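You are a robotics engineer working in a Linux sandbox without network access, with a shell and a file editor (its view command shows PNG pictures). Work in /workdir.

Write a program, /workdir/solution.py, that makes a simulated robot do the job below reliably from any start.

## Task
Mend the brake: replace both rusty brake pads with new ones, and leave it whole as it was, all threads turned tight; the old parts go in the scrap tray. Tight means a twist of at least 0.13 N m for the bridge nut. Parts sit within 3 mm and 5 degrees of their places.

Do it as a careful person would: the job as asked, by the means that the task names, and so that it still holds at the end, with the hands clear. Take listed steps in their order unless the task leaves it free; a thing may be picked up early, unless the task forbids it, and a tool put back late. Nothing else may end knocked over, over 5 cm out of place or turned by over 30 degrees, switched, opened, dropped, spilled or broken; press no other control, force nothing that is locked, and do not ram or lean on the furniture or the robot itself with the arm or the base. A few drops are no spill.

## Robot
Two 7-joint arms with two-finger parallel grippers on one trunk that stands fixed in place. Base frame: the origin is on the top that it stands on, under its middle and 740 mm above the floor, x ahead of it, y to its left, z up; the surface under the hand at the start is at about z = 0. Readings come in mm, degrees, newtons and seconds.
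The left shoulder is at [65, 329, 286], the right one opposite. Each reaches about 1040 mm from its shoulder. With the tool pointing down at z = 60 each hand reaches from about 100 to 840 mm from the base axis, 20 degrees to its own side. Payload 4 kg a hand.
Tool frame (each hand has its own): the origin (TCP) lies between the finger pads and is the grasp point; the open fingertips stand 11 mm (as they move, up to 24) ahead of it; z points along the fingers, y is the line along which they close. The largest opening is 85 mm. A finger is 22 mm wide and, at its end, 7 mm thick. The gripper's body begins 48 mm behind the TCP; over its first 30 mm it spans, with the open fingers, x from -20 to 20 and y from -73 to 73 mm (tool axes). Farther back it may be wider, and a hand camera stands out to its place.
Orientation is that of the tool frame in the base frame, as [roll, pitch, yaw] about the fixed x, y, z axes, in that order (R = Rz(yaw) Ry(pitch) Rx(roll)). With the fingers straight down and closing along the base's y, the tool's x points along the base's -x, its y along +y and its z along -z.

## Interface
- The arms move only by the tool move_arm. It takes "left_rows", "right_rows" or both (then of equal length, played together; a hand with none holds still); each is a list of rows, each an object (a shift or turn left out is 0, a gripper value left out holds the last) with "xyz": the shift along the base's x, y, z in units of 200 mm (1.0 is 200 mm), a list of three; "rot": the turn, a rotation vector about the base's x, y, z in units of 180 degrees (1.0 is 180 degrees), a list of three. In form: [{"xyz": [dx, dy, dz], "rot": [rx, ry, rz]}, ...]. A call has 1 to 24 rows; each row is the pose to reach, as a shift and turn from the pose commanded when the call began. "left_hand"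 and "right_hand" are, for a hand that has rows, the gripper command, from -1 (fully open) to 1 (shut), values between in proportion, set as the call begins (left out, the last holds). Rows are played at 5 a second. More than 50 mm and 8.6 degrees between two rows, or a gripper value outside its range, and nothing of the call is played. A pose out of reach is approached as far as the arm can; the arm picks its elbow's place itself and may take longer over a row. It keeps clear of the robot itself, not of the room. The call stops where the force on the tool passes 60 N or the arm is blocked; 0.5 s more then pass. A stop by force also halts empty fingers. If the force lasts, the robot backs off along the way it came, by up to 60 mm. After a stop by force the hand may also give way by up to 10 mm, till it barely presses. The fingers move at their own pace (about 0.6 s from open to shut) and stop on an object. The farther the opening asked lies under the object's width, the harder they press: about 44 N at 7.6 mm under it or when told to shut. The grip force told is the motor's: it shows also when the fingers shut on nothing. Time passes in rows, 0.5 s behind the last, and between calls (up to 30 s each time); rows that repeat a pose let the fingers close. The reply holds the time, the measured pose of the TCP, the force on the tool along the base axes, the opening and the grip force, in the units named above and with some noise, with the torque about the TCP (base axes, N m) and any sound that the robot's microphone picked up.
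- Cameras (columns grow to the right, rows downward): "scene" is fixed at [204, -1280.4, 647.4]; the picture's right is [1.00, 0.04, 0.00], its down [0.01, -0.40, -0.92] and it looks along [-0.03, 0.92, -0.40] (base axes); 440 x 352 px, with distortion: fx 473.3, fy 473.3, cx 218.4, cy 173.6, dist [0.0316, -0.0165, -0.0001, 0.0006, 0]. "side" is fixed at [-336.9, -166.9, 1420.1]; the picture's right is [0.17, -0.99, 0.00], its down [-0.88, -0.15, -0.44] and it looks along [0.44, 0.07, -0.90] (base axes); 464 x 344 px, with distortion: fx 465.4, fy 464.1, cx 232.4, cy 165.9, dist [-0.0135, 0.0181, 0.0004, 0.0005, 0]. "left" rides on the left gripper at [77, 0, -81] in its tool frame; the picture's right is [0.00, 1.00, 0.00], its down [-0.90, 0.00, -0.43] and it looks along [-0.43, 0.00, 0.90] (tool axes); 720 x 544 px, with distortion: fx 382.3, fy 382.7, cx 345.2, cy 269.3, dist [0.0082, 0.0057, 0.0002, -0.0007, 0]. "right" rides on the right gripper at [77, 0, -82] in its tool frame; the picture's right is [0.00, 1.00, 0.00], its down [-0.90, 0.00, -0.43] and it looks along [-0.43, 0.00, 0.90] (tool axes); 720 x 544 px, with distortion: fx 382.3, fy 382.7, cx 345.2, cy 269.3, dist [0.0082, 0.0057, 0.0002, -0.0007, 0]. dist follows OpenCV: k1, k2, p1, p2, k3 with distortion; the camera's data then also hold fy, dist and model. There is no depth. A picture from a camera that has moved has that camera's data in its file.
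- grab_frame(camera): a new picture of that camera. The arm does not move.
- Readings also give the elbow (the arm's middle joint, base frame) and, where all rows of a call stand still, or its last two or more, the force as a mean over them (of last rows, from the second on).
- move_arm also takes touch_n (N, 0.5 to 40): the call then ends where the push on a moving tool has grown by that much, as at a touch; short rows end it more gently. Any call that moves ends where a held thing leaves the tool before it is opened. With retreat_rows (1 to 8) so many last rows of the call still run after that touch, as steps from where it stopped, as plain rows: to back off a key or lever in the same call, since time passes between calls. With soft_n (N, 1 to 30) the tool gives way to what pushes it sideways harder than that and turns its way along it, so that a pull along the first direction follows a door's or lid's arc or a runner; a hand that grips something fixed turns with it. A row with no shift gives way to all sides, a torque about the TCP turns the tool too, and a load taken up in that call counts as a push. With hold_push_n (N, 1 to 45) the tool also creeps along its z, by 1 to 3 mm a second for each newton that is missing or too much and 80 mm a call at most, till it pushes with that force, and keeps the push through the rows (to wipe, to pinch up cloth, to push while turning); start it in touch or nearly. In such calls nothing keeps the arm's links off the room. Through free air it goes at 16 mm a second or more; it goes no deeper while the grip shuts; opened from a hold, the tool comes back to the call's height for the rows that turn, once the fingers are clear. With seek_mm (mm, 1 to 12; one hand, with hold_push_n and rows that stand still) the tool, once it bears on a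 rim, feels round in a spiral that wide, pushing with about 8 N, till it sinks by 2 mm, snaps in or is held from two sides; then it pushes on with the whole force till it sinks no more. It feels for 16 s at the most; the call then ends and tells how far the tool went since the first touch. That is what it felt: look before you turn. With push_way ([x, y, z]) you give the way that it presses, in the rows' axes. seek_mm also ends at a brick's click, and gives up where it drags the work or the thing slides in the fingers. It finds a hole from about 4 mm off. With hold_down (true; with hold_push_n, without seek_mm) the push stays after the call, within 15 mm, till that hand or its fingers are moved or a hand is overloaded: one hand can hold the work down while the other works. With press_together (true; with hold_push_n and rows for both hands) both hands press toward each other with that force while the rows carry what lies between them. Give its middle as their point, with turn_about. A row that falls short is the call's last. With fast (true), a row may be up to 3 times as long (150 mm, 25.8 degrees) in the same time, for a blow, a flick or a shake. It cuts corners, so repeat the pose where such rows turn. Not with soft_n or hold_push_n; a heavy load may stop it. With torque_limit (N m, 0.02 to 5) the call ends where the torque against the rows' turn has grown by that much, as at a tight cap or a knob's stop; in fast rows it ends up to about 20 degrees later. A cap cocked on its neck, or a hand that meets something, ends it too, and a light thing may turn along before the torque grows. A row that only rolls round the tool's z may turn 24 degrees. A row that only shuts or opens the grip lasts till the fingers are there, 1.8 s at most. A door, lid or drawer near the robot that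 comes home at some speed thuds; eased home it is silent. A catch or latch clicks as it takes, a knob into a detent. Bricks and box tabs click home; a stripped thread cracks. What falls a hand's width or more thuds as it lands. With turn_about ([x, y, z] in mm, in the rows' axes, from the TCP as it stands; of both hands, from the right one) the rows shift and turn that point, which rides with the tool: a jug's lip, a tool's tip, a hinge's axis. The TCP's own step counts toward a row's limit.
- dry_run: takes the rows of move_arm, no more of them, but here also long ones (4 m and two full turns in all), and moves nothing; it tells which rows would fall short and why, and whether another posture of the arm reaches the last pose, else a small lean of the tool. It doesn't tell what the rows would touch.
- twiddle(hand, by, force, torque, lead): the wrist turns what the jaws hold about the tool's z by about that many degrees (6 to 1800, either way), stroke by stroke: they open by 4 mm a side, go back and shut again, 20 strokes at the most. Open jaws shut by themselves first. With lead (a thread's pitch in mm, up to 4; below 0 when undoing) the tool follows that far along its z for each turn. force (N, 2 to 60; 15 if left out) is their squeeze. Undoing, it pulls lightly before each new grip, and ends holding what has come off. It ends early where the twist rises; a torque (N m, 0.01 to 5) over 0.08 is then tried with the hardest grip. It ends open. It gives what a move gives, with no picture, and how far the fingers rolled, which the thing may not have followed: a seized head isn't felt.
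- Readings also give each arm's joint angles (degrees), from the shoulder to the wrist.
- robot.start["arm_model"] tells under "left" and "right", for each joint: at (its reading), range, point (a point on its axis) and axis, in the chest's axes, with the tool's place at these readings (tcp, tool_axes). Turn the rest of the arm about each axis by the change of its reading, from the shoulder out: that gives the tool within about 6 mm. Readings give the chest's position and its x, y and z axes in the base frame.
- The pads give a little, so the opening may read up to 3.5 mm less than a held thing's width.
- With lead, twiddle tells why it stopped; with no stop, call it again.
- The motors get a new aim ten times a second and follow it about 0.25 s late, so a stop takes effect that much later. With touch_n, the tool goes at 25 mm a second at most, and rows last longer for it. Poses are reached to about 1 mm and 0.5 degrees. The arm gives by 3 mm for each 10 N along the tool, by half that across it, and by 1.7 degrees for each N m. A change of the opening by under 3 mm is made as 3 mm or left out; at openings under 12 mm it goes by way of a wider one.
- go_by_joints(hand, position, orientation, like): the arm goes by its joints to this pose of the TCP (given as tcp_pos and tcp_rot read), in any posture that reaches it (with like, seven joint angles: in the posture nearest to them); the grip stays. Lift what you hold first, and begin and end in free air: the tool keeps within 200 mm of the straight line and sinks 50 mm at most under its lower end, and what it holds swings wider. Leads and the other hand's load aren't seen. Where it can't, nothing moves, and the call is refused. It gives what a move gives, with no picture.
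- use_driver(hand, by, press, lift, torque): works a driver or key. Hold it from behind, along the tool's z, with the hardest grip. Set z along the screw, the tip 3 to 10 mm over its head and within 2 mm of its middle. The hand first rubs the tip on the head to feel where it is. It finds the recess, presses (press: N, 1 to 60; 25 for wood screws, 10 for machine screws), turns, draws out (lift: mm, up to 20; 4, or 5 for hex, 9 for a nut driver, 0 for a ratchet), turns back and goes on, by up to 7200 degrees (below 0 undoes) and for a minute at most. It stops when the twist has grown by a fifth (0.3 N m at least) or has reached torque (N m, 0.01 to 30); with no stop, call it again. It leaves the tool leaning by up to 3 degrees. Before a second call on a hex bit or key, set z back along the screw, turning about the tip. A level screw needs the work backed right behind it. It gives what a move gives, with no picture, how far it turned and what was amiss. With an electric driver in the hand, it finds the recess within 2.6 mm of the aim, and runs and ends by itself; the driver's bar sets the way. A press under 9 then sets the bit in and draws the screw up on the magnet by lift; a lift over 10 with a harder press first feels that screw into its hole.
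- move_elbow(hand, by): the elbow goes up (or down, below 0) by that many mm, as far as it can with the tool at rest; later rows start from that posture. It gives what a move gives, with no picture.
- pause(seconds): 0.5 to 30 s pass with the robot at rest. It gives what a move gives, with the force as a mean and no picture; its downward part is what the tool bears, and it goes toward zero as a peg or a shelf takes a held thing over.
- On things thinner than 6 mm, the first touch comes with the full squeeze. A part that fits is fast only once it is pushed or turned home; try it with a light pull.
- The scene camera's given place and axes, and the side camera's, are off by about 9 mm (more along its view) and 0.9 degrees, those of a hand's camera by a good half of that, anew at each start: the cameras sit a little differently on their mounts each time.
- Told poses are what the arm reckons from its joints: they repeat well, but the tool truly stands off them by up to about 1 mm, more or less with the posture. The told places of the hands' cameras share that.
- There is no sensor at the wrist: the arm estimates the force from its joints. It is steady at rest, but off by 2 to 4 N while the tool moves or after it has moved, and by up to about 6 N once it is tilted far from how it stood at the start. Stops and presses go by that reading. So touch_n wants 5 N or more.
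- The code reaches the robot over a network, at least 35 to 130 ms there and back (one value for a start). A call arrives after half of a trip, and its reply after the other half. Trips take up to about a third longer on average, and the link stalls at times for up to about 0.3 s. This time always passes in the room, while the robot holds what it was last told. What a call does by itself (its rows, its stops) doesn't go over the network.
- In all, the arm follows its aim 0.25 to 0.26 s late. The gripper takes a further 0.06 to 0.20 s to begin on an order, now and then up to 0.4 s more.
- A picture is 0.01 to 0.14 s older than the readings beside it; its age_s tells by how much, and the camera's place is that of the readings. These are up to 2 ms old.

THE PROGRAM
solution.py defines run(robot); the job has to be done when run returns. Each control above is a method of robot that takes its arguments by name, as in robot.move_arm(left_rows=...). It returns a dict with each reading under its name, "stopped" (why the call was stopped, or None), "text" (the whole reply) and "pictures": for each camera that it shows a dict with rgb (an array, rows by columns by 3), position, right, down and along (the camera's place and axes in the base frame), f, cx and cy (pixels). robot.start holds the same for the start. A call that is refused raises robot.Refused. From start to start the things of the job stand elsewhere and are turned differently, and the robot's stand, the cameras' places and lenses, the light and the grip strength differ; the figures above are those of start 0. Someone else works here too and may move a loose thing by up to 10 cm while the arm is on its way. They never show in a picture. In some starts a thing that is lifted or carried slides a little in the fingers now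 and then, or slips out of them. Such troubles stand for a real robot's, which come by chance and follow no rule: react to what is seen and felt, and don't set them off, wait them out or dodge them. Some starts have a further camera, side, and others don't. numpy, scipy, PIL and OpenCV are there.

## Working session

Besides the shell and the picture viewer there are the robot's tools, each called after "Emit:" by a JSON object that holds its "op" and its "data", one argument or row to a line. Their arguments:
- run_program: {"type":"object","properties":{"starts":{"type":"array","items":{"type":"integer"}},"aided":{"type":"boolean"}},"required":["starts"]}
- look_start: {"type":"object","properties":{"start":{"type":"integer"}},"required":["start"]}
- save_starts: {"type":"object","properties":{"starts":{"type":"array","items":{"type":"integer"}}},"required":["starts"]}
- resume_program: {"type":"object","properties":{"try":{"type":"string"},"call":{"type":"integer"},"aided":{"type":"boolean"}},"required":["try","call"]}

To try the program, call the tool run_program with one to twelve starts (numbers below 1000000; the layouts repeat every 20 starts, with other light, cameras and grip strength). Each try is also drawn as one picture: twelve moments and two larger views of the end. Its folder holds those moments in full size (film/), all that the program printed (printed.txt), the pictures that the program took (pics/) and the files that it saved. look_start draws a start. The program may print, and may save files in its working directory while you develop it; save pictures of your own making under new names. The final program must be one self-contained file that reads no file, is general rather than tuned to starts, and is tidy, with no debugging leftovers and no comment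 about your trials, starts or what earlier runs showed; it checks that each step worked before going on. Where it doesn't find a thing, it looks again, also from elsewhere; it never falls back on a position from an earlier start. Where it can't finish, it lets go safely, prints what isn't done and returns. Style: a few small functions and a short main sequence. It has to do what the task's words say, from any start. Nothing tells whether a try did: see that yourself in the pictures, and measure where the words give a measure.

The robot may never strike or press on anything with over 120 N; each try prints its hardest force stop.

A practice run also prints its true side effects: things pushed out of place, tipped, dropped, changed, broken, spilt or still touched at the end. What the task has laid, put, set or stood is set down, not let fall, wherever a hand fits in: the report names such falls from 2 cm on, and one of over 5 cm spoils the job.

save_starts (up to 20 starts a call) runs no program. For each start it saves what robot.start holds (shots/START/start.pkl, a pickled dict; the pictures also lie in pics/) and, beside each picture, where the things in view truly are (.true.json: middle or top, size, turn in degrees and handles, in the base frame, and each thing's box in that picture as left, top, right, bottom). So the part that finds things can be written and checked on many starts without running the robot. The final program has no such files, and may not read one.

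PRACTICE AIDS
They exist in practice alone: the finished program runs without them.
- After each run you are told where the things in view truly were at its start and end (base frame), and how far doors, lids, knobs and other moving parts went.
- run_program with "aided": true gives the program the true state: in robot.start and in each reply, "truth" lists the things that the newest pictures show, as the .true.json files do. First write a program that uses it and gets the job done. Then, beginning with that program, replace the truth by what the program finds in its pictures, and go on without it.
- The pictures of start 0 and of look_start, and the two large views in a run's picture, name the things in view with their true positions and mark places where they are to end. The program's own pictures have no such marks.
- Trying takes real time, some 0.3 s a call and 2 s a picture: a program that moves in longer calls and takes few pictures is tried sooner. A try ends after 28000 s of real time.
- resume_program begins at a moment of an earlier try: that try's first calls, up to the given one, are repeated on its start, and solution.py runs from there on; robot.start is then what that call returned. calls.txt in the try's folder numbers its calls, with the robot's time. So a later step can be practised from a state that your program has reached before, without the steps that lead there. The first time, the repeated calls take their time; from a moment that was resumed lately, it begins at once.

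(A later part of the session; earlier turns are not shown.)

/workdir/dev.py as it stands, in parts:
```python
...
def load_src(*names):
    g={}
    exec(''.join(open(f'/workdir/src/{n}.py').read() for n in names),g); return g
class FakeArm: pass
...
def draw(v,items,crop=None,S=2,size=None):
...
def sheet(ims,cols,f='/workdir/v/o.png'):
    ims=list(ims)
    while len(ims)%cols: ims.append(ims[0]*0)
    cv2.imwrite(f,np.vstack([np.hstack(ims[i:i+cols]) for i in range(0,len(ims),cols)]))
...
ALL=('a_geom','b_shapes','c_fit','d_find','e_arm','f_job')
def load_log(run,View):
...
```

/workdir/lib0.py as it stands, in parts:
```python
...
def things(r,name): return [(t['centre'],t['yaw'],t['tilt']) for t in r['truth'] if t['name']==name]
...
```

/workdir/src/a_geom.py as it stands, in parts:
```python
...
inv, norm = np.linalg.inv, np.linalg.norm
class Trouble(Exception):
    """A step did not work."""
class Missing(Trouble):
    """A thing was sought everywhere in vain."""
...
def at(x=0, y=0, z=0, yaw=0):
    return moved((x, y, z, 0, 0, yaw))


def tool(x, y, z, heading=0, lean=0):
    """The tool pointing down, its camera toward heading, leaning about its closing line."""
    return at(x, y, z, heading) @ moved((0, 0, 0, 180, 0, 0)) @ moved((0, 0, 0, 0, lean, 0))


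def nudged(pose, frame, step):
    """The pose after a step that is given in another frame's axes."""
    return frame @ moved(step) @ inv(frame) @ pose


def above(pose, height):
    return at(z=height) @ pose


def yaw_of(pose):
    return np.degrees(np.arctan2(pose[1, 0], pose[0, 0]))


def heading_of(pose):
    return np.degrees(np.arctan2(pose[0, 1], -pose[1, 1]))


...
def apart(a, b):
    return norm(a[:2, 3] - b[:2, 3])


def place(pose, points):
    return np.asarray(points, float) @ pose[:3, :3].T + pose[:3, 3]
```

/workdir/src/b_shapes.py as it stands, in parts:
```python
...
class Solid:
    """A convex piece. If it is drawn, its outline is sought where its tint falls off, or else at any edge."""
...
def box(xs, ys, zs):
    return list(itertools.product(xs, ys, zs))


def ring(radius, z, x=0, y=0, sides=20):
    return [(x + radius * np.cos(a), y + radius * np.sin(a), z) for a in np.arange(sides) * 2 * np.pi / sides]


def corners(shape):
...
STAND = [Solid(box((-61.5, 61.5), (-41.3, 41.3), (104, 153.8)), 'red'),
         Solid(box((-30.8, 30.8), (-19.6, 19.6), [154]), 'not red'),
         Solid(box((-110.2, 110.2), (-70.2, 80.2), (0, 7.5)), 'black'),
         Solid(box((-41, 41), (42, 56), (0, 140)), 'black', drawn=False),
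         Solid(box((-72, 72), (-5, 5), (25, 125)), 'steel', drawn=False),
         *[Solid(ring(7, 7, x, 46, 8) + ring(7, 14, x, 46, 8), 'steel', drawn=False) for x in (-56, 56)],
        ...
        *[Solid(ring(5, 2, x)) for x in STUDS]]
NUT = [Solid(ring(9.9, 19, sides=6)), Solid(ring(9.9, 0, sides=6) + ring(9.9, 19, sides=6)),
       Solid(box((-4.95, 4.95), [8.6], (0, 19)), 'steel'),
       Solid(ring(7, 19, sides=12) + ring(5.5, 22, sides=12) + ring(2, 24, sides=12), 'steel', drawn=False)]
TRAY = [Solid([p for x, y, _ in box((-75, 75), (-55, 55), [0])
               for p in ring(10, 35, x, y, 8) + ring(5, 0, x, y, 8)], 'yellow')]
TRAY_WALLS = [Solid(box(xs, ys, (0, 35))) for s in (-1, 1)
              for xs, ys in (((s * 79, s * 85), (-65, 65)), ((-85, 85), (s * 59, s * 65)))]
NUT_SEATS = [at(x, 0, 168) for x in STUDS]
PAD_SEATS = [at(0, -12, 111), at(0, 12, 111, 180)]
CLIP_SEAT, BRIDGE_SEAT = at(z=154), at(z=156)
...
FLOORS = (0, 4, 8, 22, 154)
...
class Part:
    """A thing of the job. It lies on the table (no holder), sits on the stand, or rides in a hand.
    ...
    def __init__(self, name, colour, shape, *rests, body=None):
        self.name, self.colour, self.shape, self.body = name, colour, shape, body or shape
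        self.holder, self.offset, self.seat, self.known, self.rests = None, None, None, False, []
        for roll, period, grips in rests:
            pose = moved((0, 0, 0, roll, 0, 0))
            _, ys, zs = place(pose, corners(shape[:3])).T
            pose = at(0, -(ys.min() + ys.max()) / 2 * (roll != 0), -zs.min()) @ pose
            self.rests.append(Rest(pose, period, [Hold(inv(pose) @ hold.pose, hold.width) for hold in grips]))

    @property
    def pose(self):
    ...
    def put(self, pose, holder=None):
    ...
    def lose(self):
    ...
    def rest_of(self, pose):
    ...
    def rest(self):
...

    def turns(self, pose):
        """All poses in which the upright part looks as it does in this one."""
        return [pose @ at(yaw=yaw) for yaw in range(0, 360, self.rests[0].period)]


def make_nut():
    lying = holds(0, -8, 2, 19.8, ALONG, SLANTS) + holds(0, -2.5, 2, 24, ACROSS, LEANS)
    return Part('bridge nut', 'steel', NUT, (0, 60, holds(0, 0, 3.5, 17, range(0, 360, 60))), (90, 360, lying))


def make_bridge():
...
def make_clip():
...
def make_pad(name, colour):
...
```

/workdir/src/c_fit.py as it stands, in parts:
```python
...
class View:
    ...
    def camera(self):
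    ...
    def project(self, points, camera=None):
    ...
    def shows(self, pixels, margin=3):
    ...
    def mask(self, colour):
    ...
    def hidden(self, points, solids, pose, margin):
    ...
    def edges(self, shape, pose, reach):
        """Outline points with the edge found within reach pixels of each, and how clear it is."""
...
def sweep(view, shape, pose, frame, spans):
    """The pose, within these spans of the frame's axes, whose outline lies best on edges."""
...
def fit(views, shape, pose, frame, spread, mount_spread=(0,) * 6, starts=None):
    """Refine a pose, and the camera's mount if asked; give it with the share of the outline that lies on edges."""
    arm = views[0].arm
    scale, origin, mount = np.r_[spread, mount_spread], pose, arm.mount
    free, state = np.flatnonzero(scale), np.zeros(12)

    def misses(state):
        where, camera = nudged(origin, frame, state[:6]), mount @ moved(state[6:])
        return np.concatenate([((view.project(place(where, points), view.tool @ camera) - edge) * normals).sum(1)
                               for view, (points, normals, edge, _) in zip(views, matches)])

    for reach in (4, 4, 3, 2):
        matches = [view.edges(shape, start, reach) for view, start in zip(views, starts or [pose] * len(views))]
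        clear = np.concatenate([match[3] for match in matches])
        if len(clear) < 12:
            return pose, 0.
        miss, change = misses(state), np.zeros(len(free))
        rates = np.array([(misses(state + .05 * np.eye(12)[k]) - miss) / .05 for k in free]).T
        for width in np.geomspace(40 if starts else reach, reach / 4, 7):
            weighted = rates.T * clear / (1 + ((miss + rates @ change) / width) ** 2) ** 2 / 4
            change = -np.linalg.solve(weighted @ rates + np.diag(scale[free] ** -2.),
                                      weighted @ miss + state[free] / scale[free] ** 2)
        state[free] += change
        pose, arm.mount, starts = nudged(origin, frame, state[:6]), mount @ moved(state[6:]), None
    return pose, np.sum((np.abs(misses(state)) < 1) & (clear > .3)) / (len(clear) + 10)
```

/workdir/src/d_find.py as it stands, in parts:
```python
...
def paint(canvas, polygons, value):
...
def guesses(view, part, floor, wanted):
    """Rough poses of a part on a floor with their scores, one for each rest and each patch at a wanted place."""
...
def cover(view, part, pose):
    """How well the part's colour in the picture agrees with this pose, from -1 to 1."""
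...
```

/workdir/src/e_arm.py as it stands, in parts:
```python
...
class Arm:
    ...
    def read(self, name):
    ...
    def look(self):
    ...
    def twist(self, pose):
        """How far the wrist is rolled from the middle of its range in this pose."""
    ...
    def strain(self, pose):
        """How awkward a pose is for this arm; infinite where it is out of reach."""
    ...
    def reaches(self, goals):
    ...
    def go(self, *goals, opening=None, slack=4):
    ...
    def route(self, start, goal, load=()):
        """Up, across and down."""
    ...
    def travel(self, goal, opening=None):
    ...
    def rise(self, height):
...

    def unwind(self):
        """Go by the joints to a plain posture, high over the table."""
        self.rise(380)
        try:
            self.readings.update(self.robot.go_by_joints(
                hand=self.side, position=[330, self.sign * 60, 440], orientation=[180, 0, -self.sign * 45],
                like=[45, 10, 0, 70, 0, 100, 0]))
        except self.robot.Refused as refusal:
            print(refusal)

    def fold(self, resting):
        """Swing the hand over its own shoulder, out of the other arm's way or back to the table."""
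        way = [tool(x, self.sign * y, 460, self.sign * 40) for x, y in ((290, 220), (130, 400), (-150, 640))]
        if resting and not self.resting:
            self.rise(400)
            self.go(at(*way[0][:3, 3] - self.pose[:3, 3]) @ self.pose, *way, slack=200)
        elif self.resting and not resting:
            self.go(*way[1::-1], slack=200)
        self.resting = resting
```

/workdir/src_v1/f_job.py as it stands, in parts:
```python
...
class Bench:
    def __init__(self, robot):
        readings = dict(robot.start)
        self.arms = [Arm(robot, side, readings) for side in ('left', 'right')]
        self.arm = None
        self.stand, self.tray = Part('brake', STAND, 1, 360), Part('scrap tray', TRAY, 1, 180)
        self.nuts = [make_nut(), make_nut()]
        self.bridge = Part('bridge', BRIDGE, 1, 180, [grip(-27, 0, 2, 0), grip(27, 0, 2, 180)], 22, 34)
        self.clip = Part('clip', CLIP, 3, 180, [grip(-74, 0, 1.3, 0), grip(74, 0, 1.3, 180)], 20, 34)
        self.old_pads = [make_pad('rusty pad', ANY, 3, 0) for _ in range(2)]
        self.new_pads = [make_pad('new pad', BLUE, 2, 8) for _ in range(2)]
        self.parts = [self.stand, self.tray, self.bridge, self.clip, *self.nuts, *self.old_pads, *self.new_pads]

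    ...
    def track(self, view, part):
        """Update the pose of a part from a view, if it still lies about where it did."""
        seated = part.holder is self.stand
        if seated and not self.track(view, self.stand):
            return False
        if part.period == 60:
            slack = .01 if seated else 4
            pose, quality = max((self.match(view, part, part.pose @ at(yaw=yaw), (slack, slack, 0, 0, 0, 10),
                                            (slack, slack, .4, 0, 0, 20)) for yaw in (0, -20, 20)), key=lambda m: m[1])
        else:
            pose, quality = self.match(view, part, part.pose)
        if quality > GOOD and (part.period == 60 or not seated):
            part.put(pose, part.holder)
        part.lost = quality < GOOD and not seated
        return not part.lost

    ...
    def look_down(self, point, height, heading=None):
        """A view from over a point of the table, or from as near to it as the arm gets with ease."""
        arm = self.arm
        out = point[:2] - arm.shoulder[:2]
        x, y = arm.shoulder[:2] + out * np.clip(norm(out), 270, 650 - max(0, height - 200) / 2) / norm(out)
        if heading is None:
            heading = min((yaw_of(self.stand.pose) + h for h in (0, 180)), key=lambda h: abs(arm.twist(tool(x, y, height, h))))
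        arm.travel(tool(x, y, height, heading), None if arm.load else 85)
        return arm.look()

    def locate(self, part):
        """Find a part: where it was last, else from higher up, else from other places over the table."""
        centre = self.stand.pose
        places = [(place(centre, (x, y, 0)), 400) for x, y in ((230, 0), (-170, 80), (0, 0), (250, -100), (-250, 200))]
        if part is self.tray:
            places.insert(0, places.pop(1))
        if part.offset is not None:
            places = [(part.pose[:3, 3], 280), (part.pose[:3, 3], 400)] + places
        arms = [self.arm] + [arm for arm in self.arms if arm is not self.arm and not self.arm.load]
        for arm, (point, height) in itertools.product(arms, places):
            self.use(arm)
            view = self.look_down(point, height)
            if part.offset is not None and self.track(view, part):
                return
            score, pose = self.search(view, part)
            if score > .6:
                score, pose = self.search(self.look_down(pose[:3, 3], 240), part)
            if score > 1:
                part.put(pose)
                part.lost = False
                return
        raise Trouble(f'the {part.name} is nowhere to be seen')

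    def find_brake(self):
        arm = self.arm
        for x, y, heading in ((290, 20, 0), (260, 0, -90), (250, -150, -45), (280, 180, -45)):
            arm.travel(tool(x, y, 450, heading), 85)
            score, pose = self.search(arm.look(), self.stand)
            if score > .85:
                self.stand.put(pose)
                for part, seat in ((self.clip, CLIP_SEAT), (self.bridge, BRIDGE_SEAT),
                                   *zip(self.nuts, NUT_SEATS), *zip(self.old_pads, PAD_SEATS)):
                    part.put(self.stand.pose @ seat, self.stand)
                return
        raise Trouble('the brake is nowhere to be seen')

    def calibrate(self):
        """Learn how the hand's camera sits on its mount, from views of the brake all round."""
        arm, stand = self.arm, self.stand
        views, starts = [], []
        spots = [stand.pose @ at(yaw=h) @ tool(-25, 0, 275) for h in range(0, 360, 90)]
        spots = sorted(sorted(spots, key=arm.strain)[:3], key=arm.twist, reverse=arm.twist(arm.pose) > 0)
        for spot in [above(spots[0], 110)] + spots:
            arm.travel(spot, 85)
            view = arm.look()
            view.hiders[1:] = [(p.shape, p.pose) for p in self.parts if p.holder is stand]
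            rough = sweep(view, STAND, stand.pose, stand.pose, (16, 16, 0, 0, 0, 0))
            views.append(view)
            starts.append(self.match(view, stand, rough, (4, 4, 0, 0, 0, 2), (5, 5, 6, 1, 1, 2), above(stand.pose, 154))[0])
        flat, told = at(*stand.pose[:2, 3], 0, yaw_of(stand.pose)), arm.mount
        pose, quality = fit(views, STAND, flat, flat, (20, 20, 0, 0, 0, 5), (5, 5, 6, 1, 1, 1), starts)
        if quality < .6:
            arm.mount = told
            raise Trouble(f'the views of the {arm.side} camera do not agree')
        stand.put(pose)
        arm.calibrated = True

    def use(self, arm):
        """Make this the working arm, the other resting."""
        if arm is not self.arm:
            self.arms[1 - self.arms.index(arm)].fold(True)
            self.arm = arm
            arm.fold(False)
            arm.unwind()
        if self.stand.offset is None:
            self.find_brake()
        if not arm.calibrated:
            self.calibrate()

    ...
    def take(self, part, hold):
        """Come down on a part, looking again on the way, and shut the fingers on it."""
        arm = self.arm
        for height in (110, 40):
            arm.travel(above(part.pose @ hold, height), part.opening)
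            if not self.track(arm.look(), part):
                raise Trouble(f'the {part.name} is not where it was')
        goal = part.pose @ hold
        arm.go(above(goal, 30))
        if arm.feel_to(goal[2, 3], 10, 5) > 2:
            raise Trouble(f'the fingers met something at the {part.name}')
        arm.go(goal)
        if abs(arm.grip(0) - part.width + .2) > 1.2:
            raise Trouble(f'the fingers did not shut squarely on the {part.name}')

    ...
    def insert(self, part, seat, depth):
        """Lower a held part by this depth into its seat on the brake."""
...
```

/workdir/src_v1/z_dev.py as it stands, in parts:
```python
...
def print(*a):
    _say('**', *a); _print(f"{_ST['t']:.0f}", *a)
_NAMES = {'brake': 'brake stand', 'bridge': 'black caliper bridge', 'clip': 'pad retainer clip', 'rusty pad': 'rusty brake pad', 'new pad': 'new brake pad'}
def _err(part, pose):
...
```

```bash
cd /workdir && python3 - <<'E'
s=open('src/e_arm.py').read()
a=s.index("    def unwind(self):")
s=s[:a]+'''    def unwind(self):
        """Go by the joints to a plain posture, high over the table."""
        self.rise(380)
        try:
            self.readings.update(self.robot.go_by_joints(
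                hand=self.side, position=[310, self.sign * 200, 450], orientation=[180, 0, -self.sign * 25],
                like=[30, 0, 0, 85, 0, 95, 0]))
        except self.robot.Refused as refusal:
            print(refusal)

    def fold(self, resting):
        """Swing the hand over its own shoulder, out of the other arm's way or back to the table."""
        way = [tool(x, self.sign * y, 460, self.sign * 40) for x, y in ((290, 220), (130, 400), (-150, 640))]
        if resting and not self.resting:
            self.unwind()
            self.go(*way, slack=200)
        elif self.resting and not resting:
            self.go(*way[1::-1], slack=200)
        self.resting = resting
'''
open('src/e_arm.py','w').write(s)
E
rm src/f_job.py
cat > src/f_bench.py <<'E'


# ---------------------------------------------------------------- the bench: knowing where things are

LEVEL = (3, 3, .5, 0, 0, 4)
GOOD = .45
CELL, MAP_CORNER, MAP_SIZE = 5, np.array([-200, -700]), (220, 280)


def cells(points):
    """The row and column of each point on the map of the table."""
    return ((np.asarray(points)[..., :2] - MAP_CORNER) / CELL).round().astype(int).clip(0, np.subtract(MAP_SIZE, 1))


def best(found):
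    return sorted(found, key=lambda item: -item[0])


class Bench:
    def __init__(self, robot):
        readings = dict(robot.start)
        self.arms = [Arm(robot, side, readings) for side in ('left', 'right')]
        self.arm = self.arms[0]
        self.stand = Part('brake', 'red', STAND, (0, 360, []))
        self.tray = Part('scrap tray', 'yellow', TRAY, (0, 180, []), body=TRAY_WALLS)
        self.nuts, self.bridge, self.clip = [make_nut(), make_nut()], make_bridge(), make_clip()
        self.old_pads = [make_pad('rusty pad', 'rust') for _ in range(2)]
        self.new_pads = [make_pad('new pad', 'blue') for _ in range(2)]
        self.parts = [self.stand, self.tray, self.bridge, self.clip, *self.nuts, *self.old_pads, *self.new_pads]
        self.bare = np.zeros(MAP_SIZE, bool)

    def others(self, part):
        return [p for p in self.parts if p.known and p is not part and (part.known or p.holder is not part)]

    def seat(self, part, seat):
        part.seat = seat
        part.put(self.stand.pose @ seat, self.stand)

    def match(self, view, part, pose, spans=(5, 5, 0, 0, 0, 4), spread=LEVEL, frame=None):
        """Fit a part near a pose; gives how well it fits, and the pose."""
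        view.hiders[1:] = [(p.body, p.pose) for p in self.others(part)]
        frame = part.base(pose) if frame is None else frame
        return fit([view], part.shape, sweep(view, part.shape, pose, frame, spans), frame, spread)

    def track(self, view, part):
        """Update the pose of a part from a view, if it still lies about where it did."""
        seated = part.holder is self.stand
        if seated:
            self.track(view, self.stand)
        if part.rest.period == 60:
            slack = .01 if seated else 4
            spans, spread = (slack, slack, 0, 0, 0, 10), (slack, slack, .4, 0, 0, 20)
            fits = [self.match(view, part, part.pose @ at(yaw=yaw), spans, spread) for yaw in (0, -20, 20)]
        elif seated:
            return
        else:
            fits = [self.match(view, part, pose) for pose in part.either_way(part.pose)]
        quality, pose = max(fits, key=lambda f: f[0] + cover(view, part, f[1]) / 2 + .03 * (f is fits[0]))
        if quality > GOOD:
            part.put(pose, part.holder)
        elif not seated:
            part.lose()
            raise Trouble(f'the {part.name} is not where it was')

    def track_load(self, view):
        """Update how the carried part sits in the fingers, in which it may have slid down or drooped."""
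        arm, part = self.arm, self.arm.load
        frame = at(*arm.pose[:3, 3], heading_of(arm.pose))
        lever = place(inv(frame) @ part.pose, corners(part.shape[:1]).mean(0))[0]
        loose = float(abs(lever) > 20)
        spans, spread = (2 * loose, 0, 2, 0, 4 * loose, 0), (loose, .3 * loose, 2, .3 * loose, 3 * loose, .3 * loose)
        fits = [self.match(view, part, nudged(part.pose, frame, (0, 0, -slide, 0, droop * np.sign(lever), 0)),
                           spans, spread, frame)
                for slide in (0, -4, 4, 8, 12, 16) for droop in (0, 8)[:1 + int(loose)]]
        quality, pose = max(fits, key=lambda f: f[0] + .1 * (f is fits[0]))
        if quality > GOOD:
            part.put(pose, arm)

    def search(self, view, part, near=(0, 0), reach=1000):
        """Look for a part near a place, on the table or on the caliper. Gives scores and poses, the best first."""
        def wanted(spot):
            on_stand = spot[2] < 154 or part.movable and norm(spot[:2] - self.stand.pose[:2, 3]) < 80
            return on_stand and norm(spot[:2] - near[:2]) < reach

        view.hiders[1:] = [(p.body, p.pose) for p in self.others(part)]
        found = []
        for floor in (0, 154)[:1 + part.movable]:
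            for score, guess in best(guesses(view, part, floor, wanted))[:8]:
                for pose in part.either_way(guess) if score > .2 else ():
                    quality, pose = self.match(view, part, pose, (5, 5, 0, 0, 0, 8), (3, 3, 5, 0, 0, 5))
                    found.append((quality + cover(view, part, pose), pose))
        return best(found)

    def measure(self, views, part, near):
        """Fit a part to two views, lying level on some floor or askew. Gives a score and the pose."""
        found = [(0, None)]
        for _, pose in self.search(views[0], part, near, 70)[:5]:
            starts = [pose, self.match(views[1], part, pose, (12, 12, 0, 0, 0, 0))[1]]
            tilt = 8 * (part.shape is not NUT and part.movable)
            askew = fit(views, part.shape, pose, part.base(pose), (5, 5, 20, tilt, tilt, 5), starts=starts)
            base = part.base(askew[1])
            base[2, 3] = min(FLOORS, key=lambda floor: abs(floor - base[2, 3])) * part.movable
            level = fit(views, part.shape, base @ part.rest_of(pose).pose, base, (3, 3, 0, 0, 0, 4))
            quality, pose = level if level[0] > askew[0] - .08 else askew
            found.append((quality + np.mean([cover(view, part, pose) for view in views]), pose))
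        return best(found)[0]

    def look_down(self, point, height):
        """A view from over a point of the table, or from as near to it as the arm gets with ease."""
        arm = self.arm
        for share in (0, .2, .4, .6, 1):
            x, y = point[:2] + share * (np.array([360, arm.sign * 70]) - point[:2])
            poses = [tool(x, y, height, yaw_of(self.stand.pose) + turn) for turn in (0, 180, 90, 270)]
            for cost, pose in best((-arm.strain(pose) - 10 * (i > 1), pose) for i, pose in enumerate(poses))[:2]:
                if cost > -50 and place(inv(pose), point)[0] < 60 and arm.reaches(arm.route(arm.pose, pose)):
                    arm.travel(pose, None if arm.load else 85)
                    return self.chart(arm.look())
        arm.unwind()
        return arm.look()

    def chart(self, view):
        """Note on the map where a view from high up shows bare table."""
        if view.tool[2, 3] > 350:
            points = np.c_[np.argwhere(np.ones(MAP_SIZE)) * CELL + MAP_CORNER, np.zeros(self.bare.size)]
            ahead = place(inv(view.camera), points)[:, 2] > 100
            pixels = view.project(points)
            seen = ahead & view.shows(pixels) & ~view.hidden(points, *view.hiders[0], 2)
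            self.bare[seen.reshape(MAP_SIZE)] = view.mask('green')[tuple(pixels[seen].astype(int).T[::-1])]
        return view

    def footprints(self, parts):
        outlines = [cells(place(p.pose, corners(p.shape)))[:, ::-1] for p in parts if p.known]
        return paint(np.zeros(MAP_SIZE, np.uint8), outlines, 1)

    def big_things(self):
        """The map of all that stands on the table or round it, leaving out small things."""
        _, labels, stats, _ = cv2.connectedComponentsWithStats((~self.bare).astype(np.uint8))
        return ~self.bare & (stats[labels, 4] > 250)

    def scan(self, part):
        """Look for a part where it was last, then from other places over the table, then with the other hand."""
        places = list(place(self.stand.pose, [(230, 0, 0), (-170, 80, 0), (0, 0, 0), (250, -100, 0), (-250, 220, 0),
                                              (0, 250, 0), (-100, -130, 0)]))
        if part is self.tray:
            places.insert(0, places.pop(1))
        if part.offset is not None:
            places.insert(0, part.pose[:3, 3])
        aside, dismissed = 50 * self.stand.pose[:3, 1], []
        for arm, point in itertools.product([self.arm] if self.arm.load else self.arms_in_turn(), places):
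            self.use(arm)
            for score, rough in self.search(self.look_down(point, 400), part)[:3]:
                if score > .65 and all(apart(rough, other) > 30 for other in dismissed):
                    near = part.base(rough)[:3, 3]
                    score, pose = self.measure([self.look_down(near + step, 290) for step in (aside, -aside)], part, near)
                    if score > 1:
                        return pose
                    dismissed.append(rough)

    def find(self, part):
        """Make sure of where a part is. One that fell from right over its seat is first felt for there."""
        if part.known:
            return
        seat = None if part.seat is None else self.stand.pose @ part.seat
        fell_home = seat is not None and apart(part.pose, seat) < 8 and part.pose[2, 3] > seat[2, 3] + 1
        pose = None if fell_home else self.scan(part)
        if seat is not None and (pose is None or apart(pose, seat) < 4):
            self.seat(part, part.seat)
        elif pose is None:
            raise Missing(f'the {part.name} is nowhere to be seen')
        else:
            part.put(pose)

    def find_brake(self):
        for x, y, heading in ((290, 20, 0), (260, 0, -90), (250, -150, -45), (280, 180, -45)):
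            self.arm.travel(tool(x, y, 450, heading), 85)
            for score, pose in self.search(self.arm.look(), self.stand)[:1]:
                if score > .85:
                    self.stand.put(pose)
                    for part, seat in zip([self.clip, self.bridge, *self.nuts, *self.old_pads],
                                          [CLIP_SEAT, BRIDGE_SEAT, *NUT_SEATS, *PAD_SEATS]):
                        self.seat(part, seat)
                    return
        raise Trouble('the brake is nowhere to be seen')

    def calibrate(self):
        """Learn how the hand's camera sits on its mount, from views of the brake all round."""
        arm, stand = self.arm, self.stand
        views, starts = [], []
        spots = sorted((stand.pose @ at(yaw=turn) @ tool(-25, 0, 275) for turn in range(0, 360, 90)), key=arm.strain)
        spots = sorted(spots[:3], key=arm.twist, reverse=arm.twist(arm.pose) > 0)
        for spot in [above(spots[0], 110)] + spots:
            arm.travel(spot, 85)
            views.append(arm.look())
            views[-1].hiders[1:] = [(p.body, p.pose) for p in self.others(stand)]
            rough = sweep(views[-1], STAND, stand.pose, stand.pose, (16, 16, 0, 0, 0, 0))
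            starts.append(self.match(views[-1], stand, rough, (4, 4, 0, 0, 0, 2), (5, 5, 6, 1, 1, 2),
                                     above(stand.pose, 154))[1])
        flat, told = at(*stand.pose[:2, 3], 0, yaw_of(stand.pose)), arm.mount
        quality, pose = fit(views, STAND, flat, flat, (20, 20, 0, 0, 0, 5), (5, 5, 6, 1, 1, 1), starts)
        if quality < .6:
            arm.mount = told
            raise Trouble(f'the views of the {arm.side} camera do not agree')
        stand.put(pose)
        arm.calibrated = True

    def arms_in_turn(self):
        return sorted(self.arms, key=lambda arm: arm is not self.arm)

    def use(self, arm):
        """Make this the working arm, the other resting."""
        other = self.arms[1 - self.arms.index(arm)]
        if arm.resting or not other.resting:
            other.fold(True)
            self.arm = arm
            arm.fold(False)
            arm.unwind()
        if self.stand.offset is None:
            self.find_brake()
        if not arm.calibrated:
            self.calibrate()
E
python3 - <<'E'
s=open('/workdir/src/c_fit.py').read()
s=s.replace("return pose, 0.\n","return 0., pose\n").replace("return pose, np.sum((np.abs(misses(state)) < 1) & (clear > .3)) / (len(clear) + 10)","return np.sum((np.abs(misses(state)) < 1) & (clear > .3)) / (len(clear) + 10), pose")
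s=s.replace("give it with the share of the outline that lies on edges.","give the share of its outline that lies on edges, and it.")
open('/workdir/src/c_fit.py','w').write(s)
s=open('/workdir/src/b_shapes.py').read()
s=s.replace('''    def turns(self, pose):''','''    def either_way(self, pose):
        """This pose and, unless that is the same, the one turned end for end about the part's main piece."""
        middle = at(*place(pose, corners(self.shape[:2]).mean(0)))
        return [pose, nudged(pose, middle, (0, 0, 0, 0, 0, 180))][:1 + (self.rest_of(pose).period == 360)]

    def turns(self, pose):''')
s=s.replace('''for hold in grips]))
''','''for hold in grips]))
        self.movable = bool(self.rests[0].holds)
''')
s=s.replace("NUT = [Solid(ring(9.9, 19, sides=6)), Solid(ring(9.9, 0, sides=6) + ring(9.9, 19, sides=6)),\n       Solid(box((-4.95, 4.95), [8.6], (0, 19)), 'steel'),","NUT = [Solid(ring(9.9, 0, sides=6) + ring(9.9, 19, sides=6)), Solid(box((-4.95, 4.95), [8.6], (0, 19)), 'steel'),\n       Solid(ring(9.9, 19, sides=6)),")
open('/workdir/src/b_shapes.py','w').write(s)
E
sed -i "s/^ALL=.*/ALL=('a_geom','b_shapes','c_fit','d_find','e_arm','f_bench')/" dev.py
cat >> dev.py <<'E'
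def fake_bench(G):
    b=G['Bench'].__new__(G['Bench']); A=G['Arm']; G['Arm']=lambda *a:FakeArm()
    class R: start={}
    b.__init__(R); G['Arm']=A; return b
def centre(G,part,pose):
    p=G['corners'](part.shape); return G['place'](pose,(p.min(0)+p.max(0))/2)
E
cat > t12.py <<'E'
from dev import *
import time
G=load_src(*ALL); at=G['at']; norm=np.linalg.norm
ims=[]
for s in sys.argv[2:] or (0,5,6,10,13,14,15):
    run=f'014_start{s}'; L,V=load_log(run,G['View']); groups={}
    for i,l in enumerate(L['views']):
        t=l['tag'] or ''
        if t.startswith('fallen '+sys.argv[1]):
            if t not in groups: groups[t]=[L['views'][i-1]['n']]
            if len(groups[t])<5: groups[t].append(l['n'])
    for t,ns in groups.items():
        b=fake_bench(G); c=np.array(list(map(float,t.split()[-3:]))); name=' '.join(t.split()[1:-3])
        part={'bridge nut':b.nuts[0],'black caliper bridge':b.bridge,'pad retainer clip':b.clip,'rusty brake pad':b.old_pads[0],'new brake pad':b.new_pads[0]}[name]
        f=[f for f in L['fits'] if f['name']=='brake' and f['n']<ns[0] and f['q']>.5][-1]; b.stand.put(f['pose'])
        for nm,P in f['hiders']:
            if G['apart'](P,f['pose'])<60 and P[2,3]>100 and nm!=part.name:
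                o=[p for p in b.parts if p.name==nm and not p.known][0]; o.put(P,b.stand)
        if part.name=='rusty pad': b.clip.known=b.bridge.known=False
        vs=[V[n] for n in ns]; T=[x for x in vs[1].l['truth'] if x['name']==name]; tr=min(T,key=lambda x:norm(x['centre']-c))
        t0=time.time(); far=b.search(vs[0],part); t1=time.time()
        isT=lambda p:min(norm((centre(G,part,p)-x['centre'])[:2]) for x in T+[x for x in vs[0].l['truth'] if x['name']==name])<25
        good=[f"{q:.2f}" for q,p in far if norm((centre(G,part,p)-c)[:2])<25][:1]; bad=[f"{q:.2f}" for q,p in far if not isT(p)][:2]
        pair=[vs[2],vs[4]] if len(vs)>4 and vs[2].tool[2,3]>200 and vs[4].tool[2,3]<270 else [vs[1],vs[3] if len(vs)>3 else vs[0]]
        q,p=b.measure(pair,part,c)
        out=f"{s} #{ns[1]} {name[:9]} tilt{tr['tilt']} z{c[2]:.0f} far {good} false {bad} {t1-t0:.1f}s | q{q:.2f}"
        if p is not None:
            r=part.rest_of(p); k=[i for i,x in enumerate(part.rests) if x is r][0]
            out+=f" rest{k} err{(centre(G,part,p)-c).round(1)} floor {part.base(p)[2,3]:.1f} askew {np.degrees(np.arccos(min(1,r.pose[2,:3]@p[2,:3]))):.0f} {time.time()-t1:.1f}s"
            im=draw(pair[1],[(part.shape,p)],160,S=3); cv2.putText(im,f"{s} #{ns[1]}",(3,14),0,.45,(0,255,255),1); ims.append(im)
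        print(out)
sheet(ims,8)
E
python3 t12.py ""
```

```text
0 #164 bridge nu tilt90 z9 far ['1.47'] false ['1.03', '0.84'] 0.9s | q1.43 rest1 err[-0.1  0.4 -0.4] floor 0.0 askew 0 0.5s
0 #219 bridge nu tilt90 z9 far ['1.23'] false ['0.71', '0.60'] 0.6s | q1.39 rest1 err[-0.1 -0.1 -0.4] floor 0.0 askew 0 0.4s
0 #245 black cal tilt0 z6 far ['1.64'] false ['0.82', '0.70'] 0.6s | q1.71 rest0 err[-0.2  0.5 -0. ] floor 0.0 askew 0 0.4s
0 #272 pad retai tilt0 z10 far ['1.80'] false ['1.03', '1.01'] 2.1s | q1.82 rest0 err[-0.9  0.2  0. ] floor 0.0 askew 0 0.9s
0 #301 rusty bra tilt0 z36 far ['1.52'] false ['0.33'] 0.4s | q1.58 rest0 err[ 0.3 -0.6  1.2] floor 3.2 askew 0 0.6s
0 #327 rusty bra tilt90 z7 far ['1.20'] false ['0.72', '0.67'] 1.0s | q1.42 rest1 err[-0.6  0.1  0. ] floor 0.0 askew 0 1.1s
0 #351 new brake tilt90 z7 far ['1.85'] false ['0.75', '-0.01'] 0.3s | q1.88 rest2 err[-0.8 -0.1  0. ] floor 0.0 askew 0 0.8s
0 #374 new brake tilt0 z56 far ['1.66'] false ['0.63', '0.33'] 0.4s | q1.49 rest0 err[-0.2  2.2  2. ] floor 24.2 askew 6 0.7s
5 #164 bridge nu tilt90 z9 far ['1.24'] false ['0.93', '0.89'] 0.8s | q1.46 rest1 err[ 1.1 -1.7  3.6] floor 4.0 askew 0 0.5s
5 #219 bridge nu tilt90 z9 far ['1.36'] false ['0.80', '0.75'] 0.7s | q1.47 rest1 err[-1.  -0.7 -0.4] floor 0.0 askew 0 0.7s
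5 #245 black cal tilt0 z6 far ['1.41'] false ['0.86', '0.61'] 0.8s | q1.65 rest0 err[-0.2 -0.4  0. ] floor 0.0 askew 0 0.4s
5 #272 pad retai tilt6 z19 far ['1.80'] false ['0.78', '0.71'] 3.0s | q1.02 rest0 err[-4.1  9.2 -1. ] floor 8.0 askew 0 0.9s
5 #302 rusty bra tilt90 z7 far ['1.55'] false ['0.92', '0.84'] 1.9s | q1.71 rest2 err[ 0.2 -0.5  0. ] floor 0.0 askew 0 0.7s
5 #329 rusty bra tilt90 z7 far ['1.26'] false ['0.45', '0.39'] 1.4s | q1.45 rest1 err[-0.6  0.4  3.6] floor 3.6 askew 8 0.7s
5 #353 new brake tilt0 z42 far [] false [] 0.0s | q1.42 rest0 err[-1.3 -0.2  0. ] floor 8.0 askew 0 0.6s
5 #376 new brake tilt0 z42 far ['1.24'] false [] 0.2s | q1.42 rest0 err[-1.  -0.8  0. ] floor 8.0 askew 0 0.6s
6 #164 bridge nu tilt90 z9 far ['1.42'] false ['0.83', '0.82'] 0.8s | q1.55 rest1 err[-0.2  0.3 -0.4] floor 0.0 askew 0 0.4s
6 #218 bridge nu tilt90 z9 far ['1.27'] false ['0.71', '0.66'] 1.1s | q1.60 rest1 err[ 11.6 -51.9  -0.4] floor 0.0 askew 0 0.7s
6 #244 black cal tilt180 z6 far ['1.72'] false ['0.80', '0.66'] 0.7s | q1.80 rest0 err[-0.4  0.5 -0. ] floor 0.0 askew 0 0.4s
6 #270 pad retai tilt180 z10 far ['1.86'] false ['1.10', '0.96'] 3.2s | q1.79 rest2 err[-0.4 -3.5  6.6] floor 6.8 askew 10 0.8s
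6 #298 rusty bra tilt90 z7 far ['1.70'] false ['1.29', '0.63'] 0.7s | q1.71 rest2 err[-0.   0.8  0. ] floor 0.0 askew 0 0.8s
10 #166 bridge nu tilt90 z9 far ['1.36'] false ['0.84', '0.80'] 0.8s | q1.38 rest1 err[0.2 0.5 3.6] floor 4.0 askew 0 1.0s
10 #220 bridge nu tilt0 z12 far ['0.92'] false ['0.89', '0.86'] 1.3s | q1.03 rest0 err[ 3.2 -0.2 -6.4] floor -6.4 askew 0 0.4s
10 #246 black cal tilt90 z11 far ['1.51'] false ['0.67', '0.61'] 0.4s | q1.42 rest1 err[-0.5  0.3  0. ] floor 0.0 askew 0 0.4s
10 #273 pad retai tilt0 z10 far ['1.87'] false ['0.79', '0.76'] 2.0s | q1.78 rest0 err[0.1 0.3 1.9] floor 1.9 askew 1 0.9s
10 #311 rusty bra tilt90 z7 far ['1.83'] false ['0.64', '0.62'] 2.1s | q1.63 rest2 err[0.4 0.6 2.2] floor 2.2 askew 6 0.8s
10 #338 rusty bra tilt90 z12 far ['1.79'] false ['0.77', '0.30'] 1.3s | q1.62 rest2 err[-0.4  0.6  1.1] floor 6.3 askew 12 0.8s
13 #168 bridge nu tilt90 z9 far ['1.50'] false ['0.95', '0.85'] 0.9s | q1.48 rest1 err[-0.5 -0.2 -0.4] floor 0.0 askew 0 0.8s
13 #224 bridge nu tilt90 z163 far [] false ['0.96', '0.69'] 1.1s | q1.33 rest1 err[-0.1  0.8  1.2] floor 155.6 askew 0 1.2s
13 #250 black cal tilt180 z6 far ['1.66'] false ['0.73', '0.59'] 1.1s | q1.73 rest0 err[-0.   0.9  0. ] floor 0.0 askew 0 0.4s
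13 #278 pad retai tilt90 z10 far [] false ['1.11', '1.06'] 1.8s | q1.44 rest1 err[ 0.2  0.7 -0.5] floor -0.5 askew 4 0.9s
14 #164 bridge nu tilt90 z9 far ['1.39'] false ['0.86', '0.84'] 1.1s | q1.43 rest1 err[ 0.1 -0.3 -0.4] floor 0.0 askew 0 0.5s
14 #219 bridge nu tilt90 z17 far [] false ['0.91', '0.87'] 1.2s | q0.00
14 #316 new brake tilt78 z13 far ['1.26'] false [] 0.3s | q1.65 rest1 err[-0.9 -0.2  2.8] floor 8.9 askew 12 0.9s
14 #339 new brake tilt90 z7 far ['1.85'] false ['0.88', '0.82'] 0.5s | q1.88 rest2 err[-0.5 -0.8  0. ] floor 0.0 askew 0 1.1s
15 #165 bridge nu tilt90 z9 far ['1.21'] false ['0.90', '0.86'] 1.3s | q1.47 rest1 err[ 0.1 -0.5  3.6] floor 4.0 askew 0 0.5s
15 #219 bridge nu tilt0 z166 far [] false ['0.88', '0.80'] 1.1s | q1.11 rest0 err[-0.5  0.3  2.2] floor 156.2 askew 0 1.2s
15 #246 black cal tilt180 z6 far ['1.72'] false ['0.68', '0.55'] 1.0s | q1.74 rest0 err[-0.2 -0.6  2.1] floor 2.1 askew 2 0.4s
15 #272 pad retai tilt0 z10 far ['1.85'] false ['1.03', '0.89'] 2.7s | q1.82 rest0 err[-2.3  1.2  0.5] floor 0.6 askew 8 0.9s
15 #300 rusty bra tilt90 z7 far ['1.40'] false ['0.98', '0.90'] 1.4s | q1.73 rest2 err[-0.2 -0.3  0. ] floor 0.0 askew 0 0.7s
15 #326 rusty bra tilt90 z7 far [] false ['0.80', '0.70'] 1.5s | q1.12 rest2 err[-0.7  0.3 -8.8] floor -8.7 askew 1 0.7s
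```

View /workdir/v/o.png

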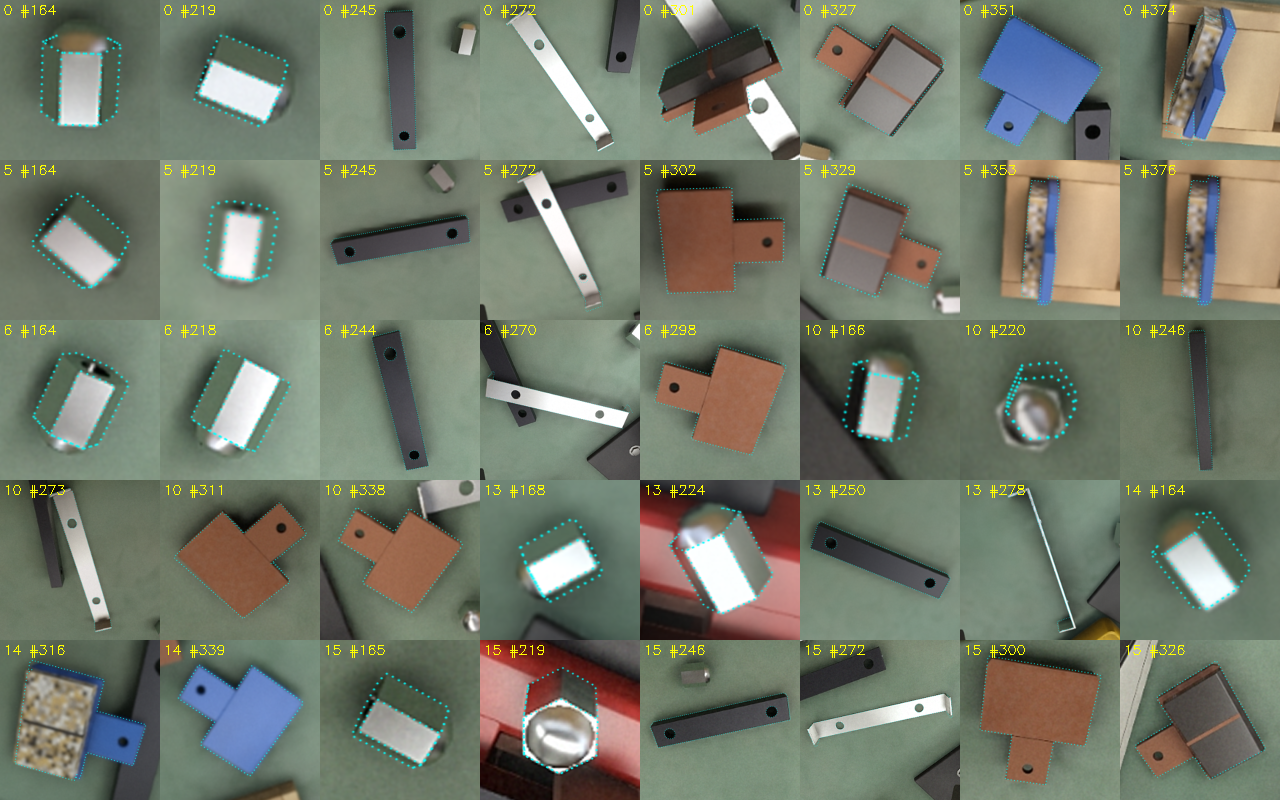

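```bash
cd /workdir && cat > t13.py <<'E'
from dev import *
G=load_src(*ALL); ims=[]
for s,n,c,r in (('10',218,(478,131,12),40),('10',220,(478,131,12),40),('10',224,(478,131,12),40),('13',222,(189,-126,163),45),('15',217,(234,-31,166),45),('15',219,(234,-31,166),45),('14',217,(272,58,17),45),('14',219,(272,58,17),45),('14',221,(272,58,17),45),('14',223,(272,58,17),45),('14',225,(272,58,17),45),('13',276,(321,122,10),95)):
    L,V=load_log('014_start'+s,G['View']); v=V[n]; c=np.array(c,float); p=v.project([c])[0]; r=r*382/np.linalg.norm(c-v.camera[:3,3])
    cut=lambda a:cv2.resize(cv2.getRectSubPix(np.ascontiguousarray(a),(int(2*r),int(2*r)),tuple(map(float,p))),(200,200),interpolation=cv2.INTER_CUBIC)
    a=cut(v.raw[...,::-1]); cv2.putText(a,f"{s} #{n}",(3,14),0,.45,(0,255,255),1); ims+=[a,cut(np.dstack([v.mask('steel').astype(np.uint8)*255]*3))]
sheet(ims,6,'v/p.png')
E
python3 t13.py
```

```text
(no output)
```

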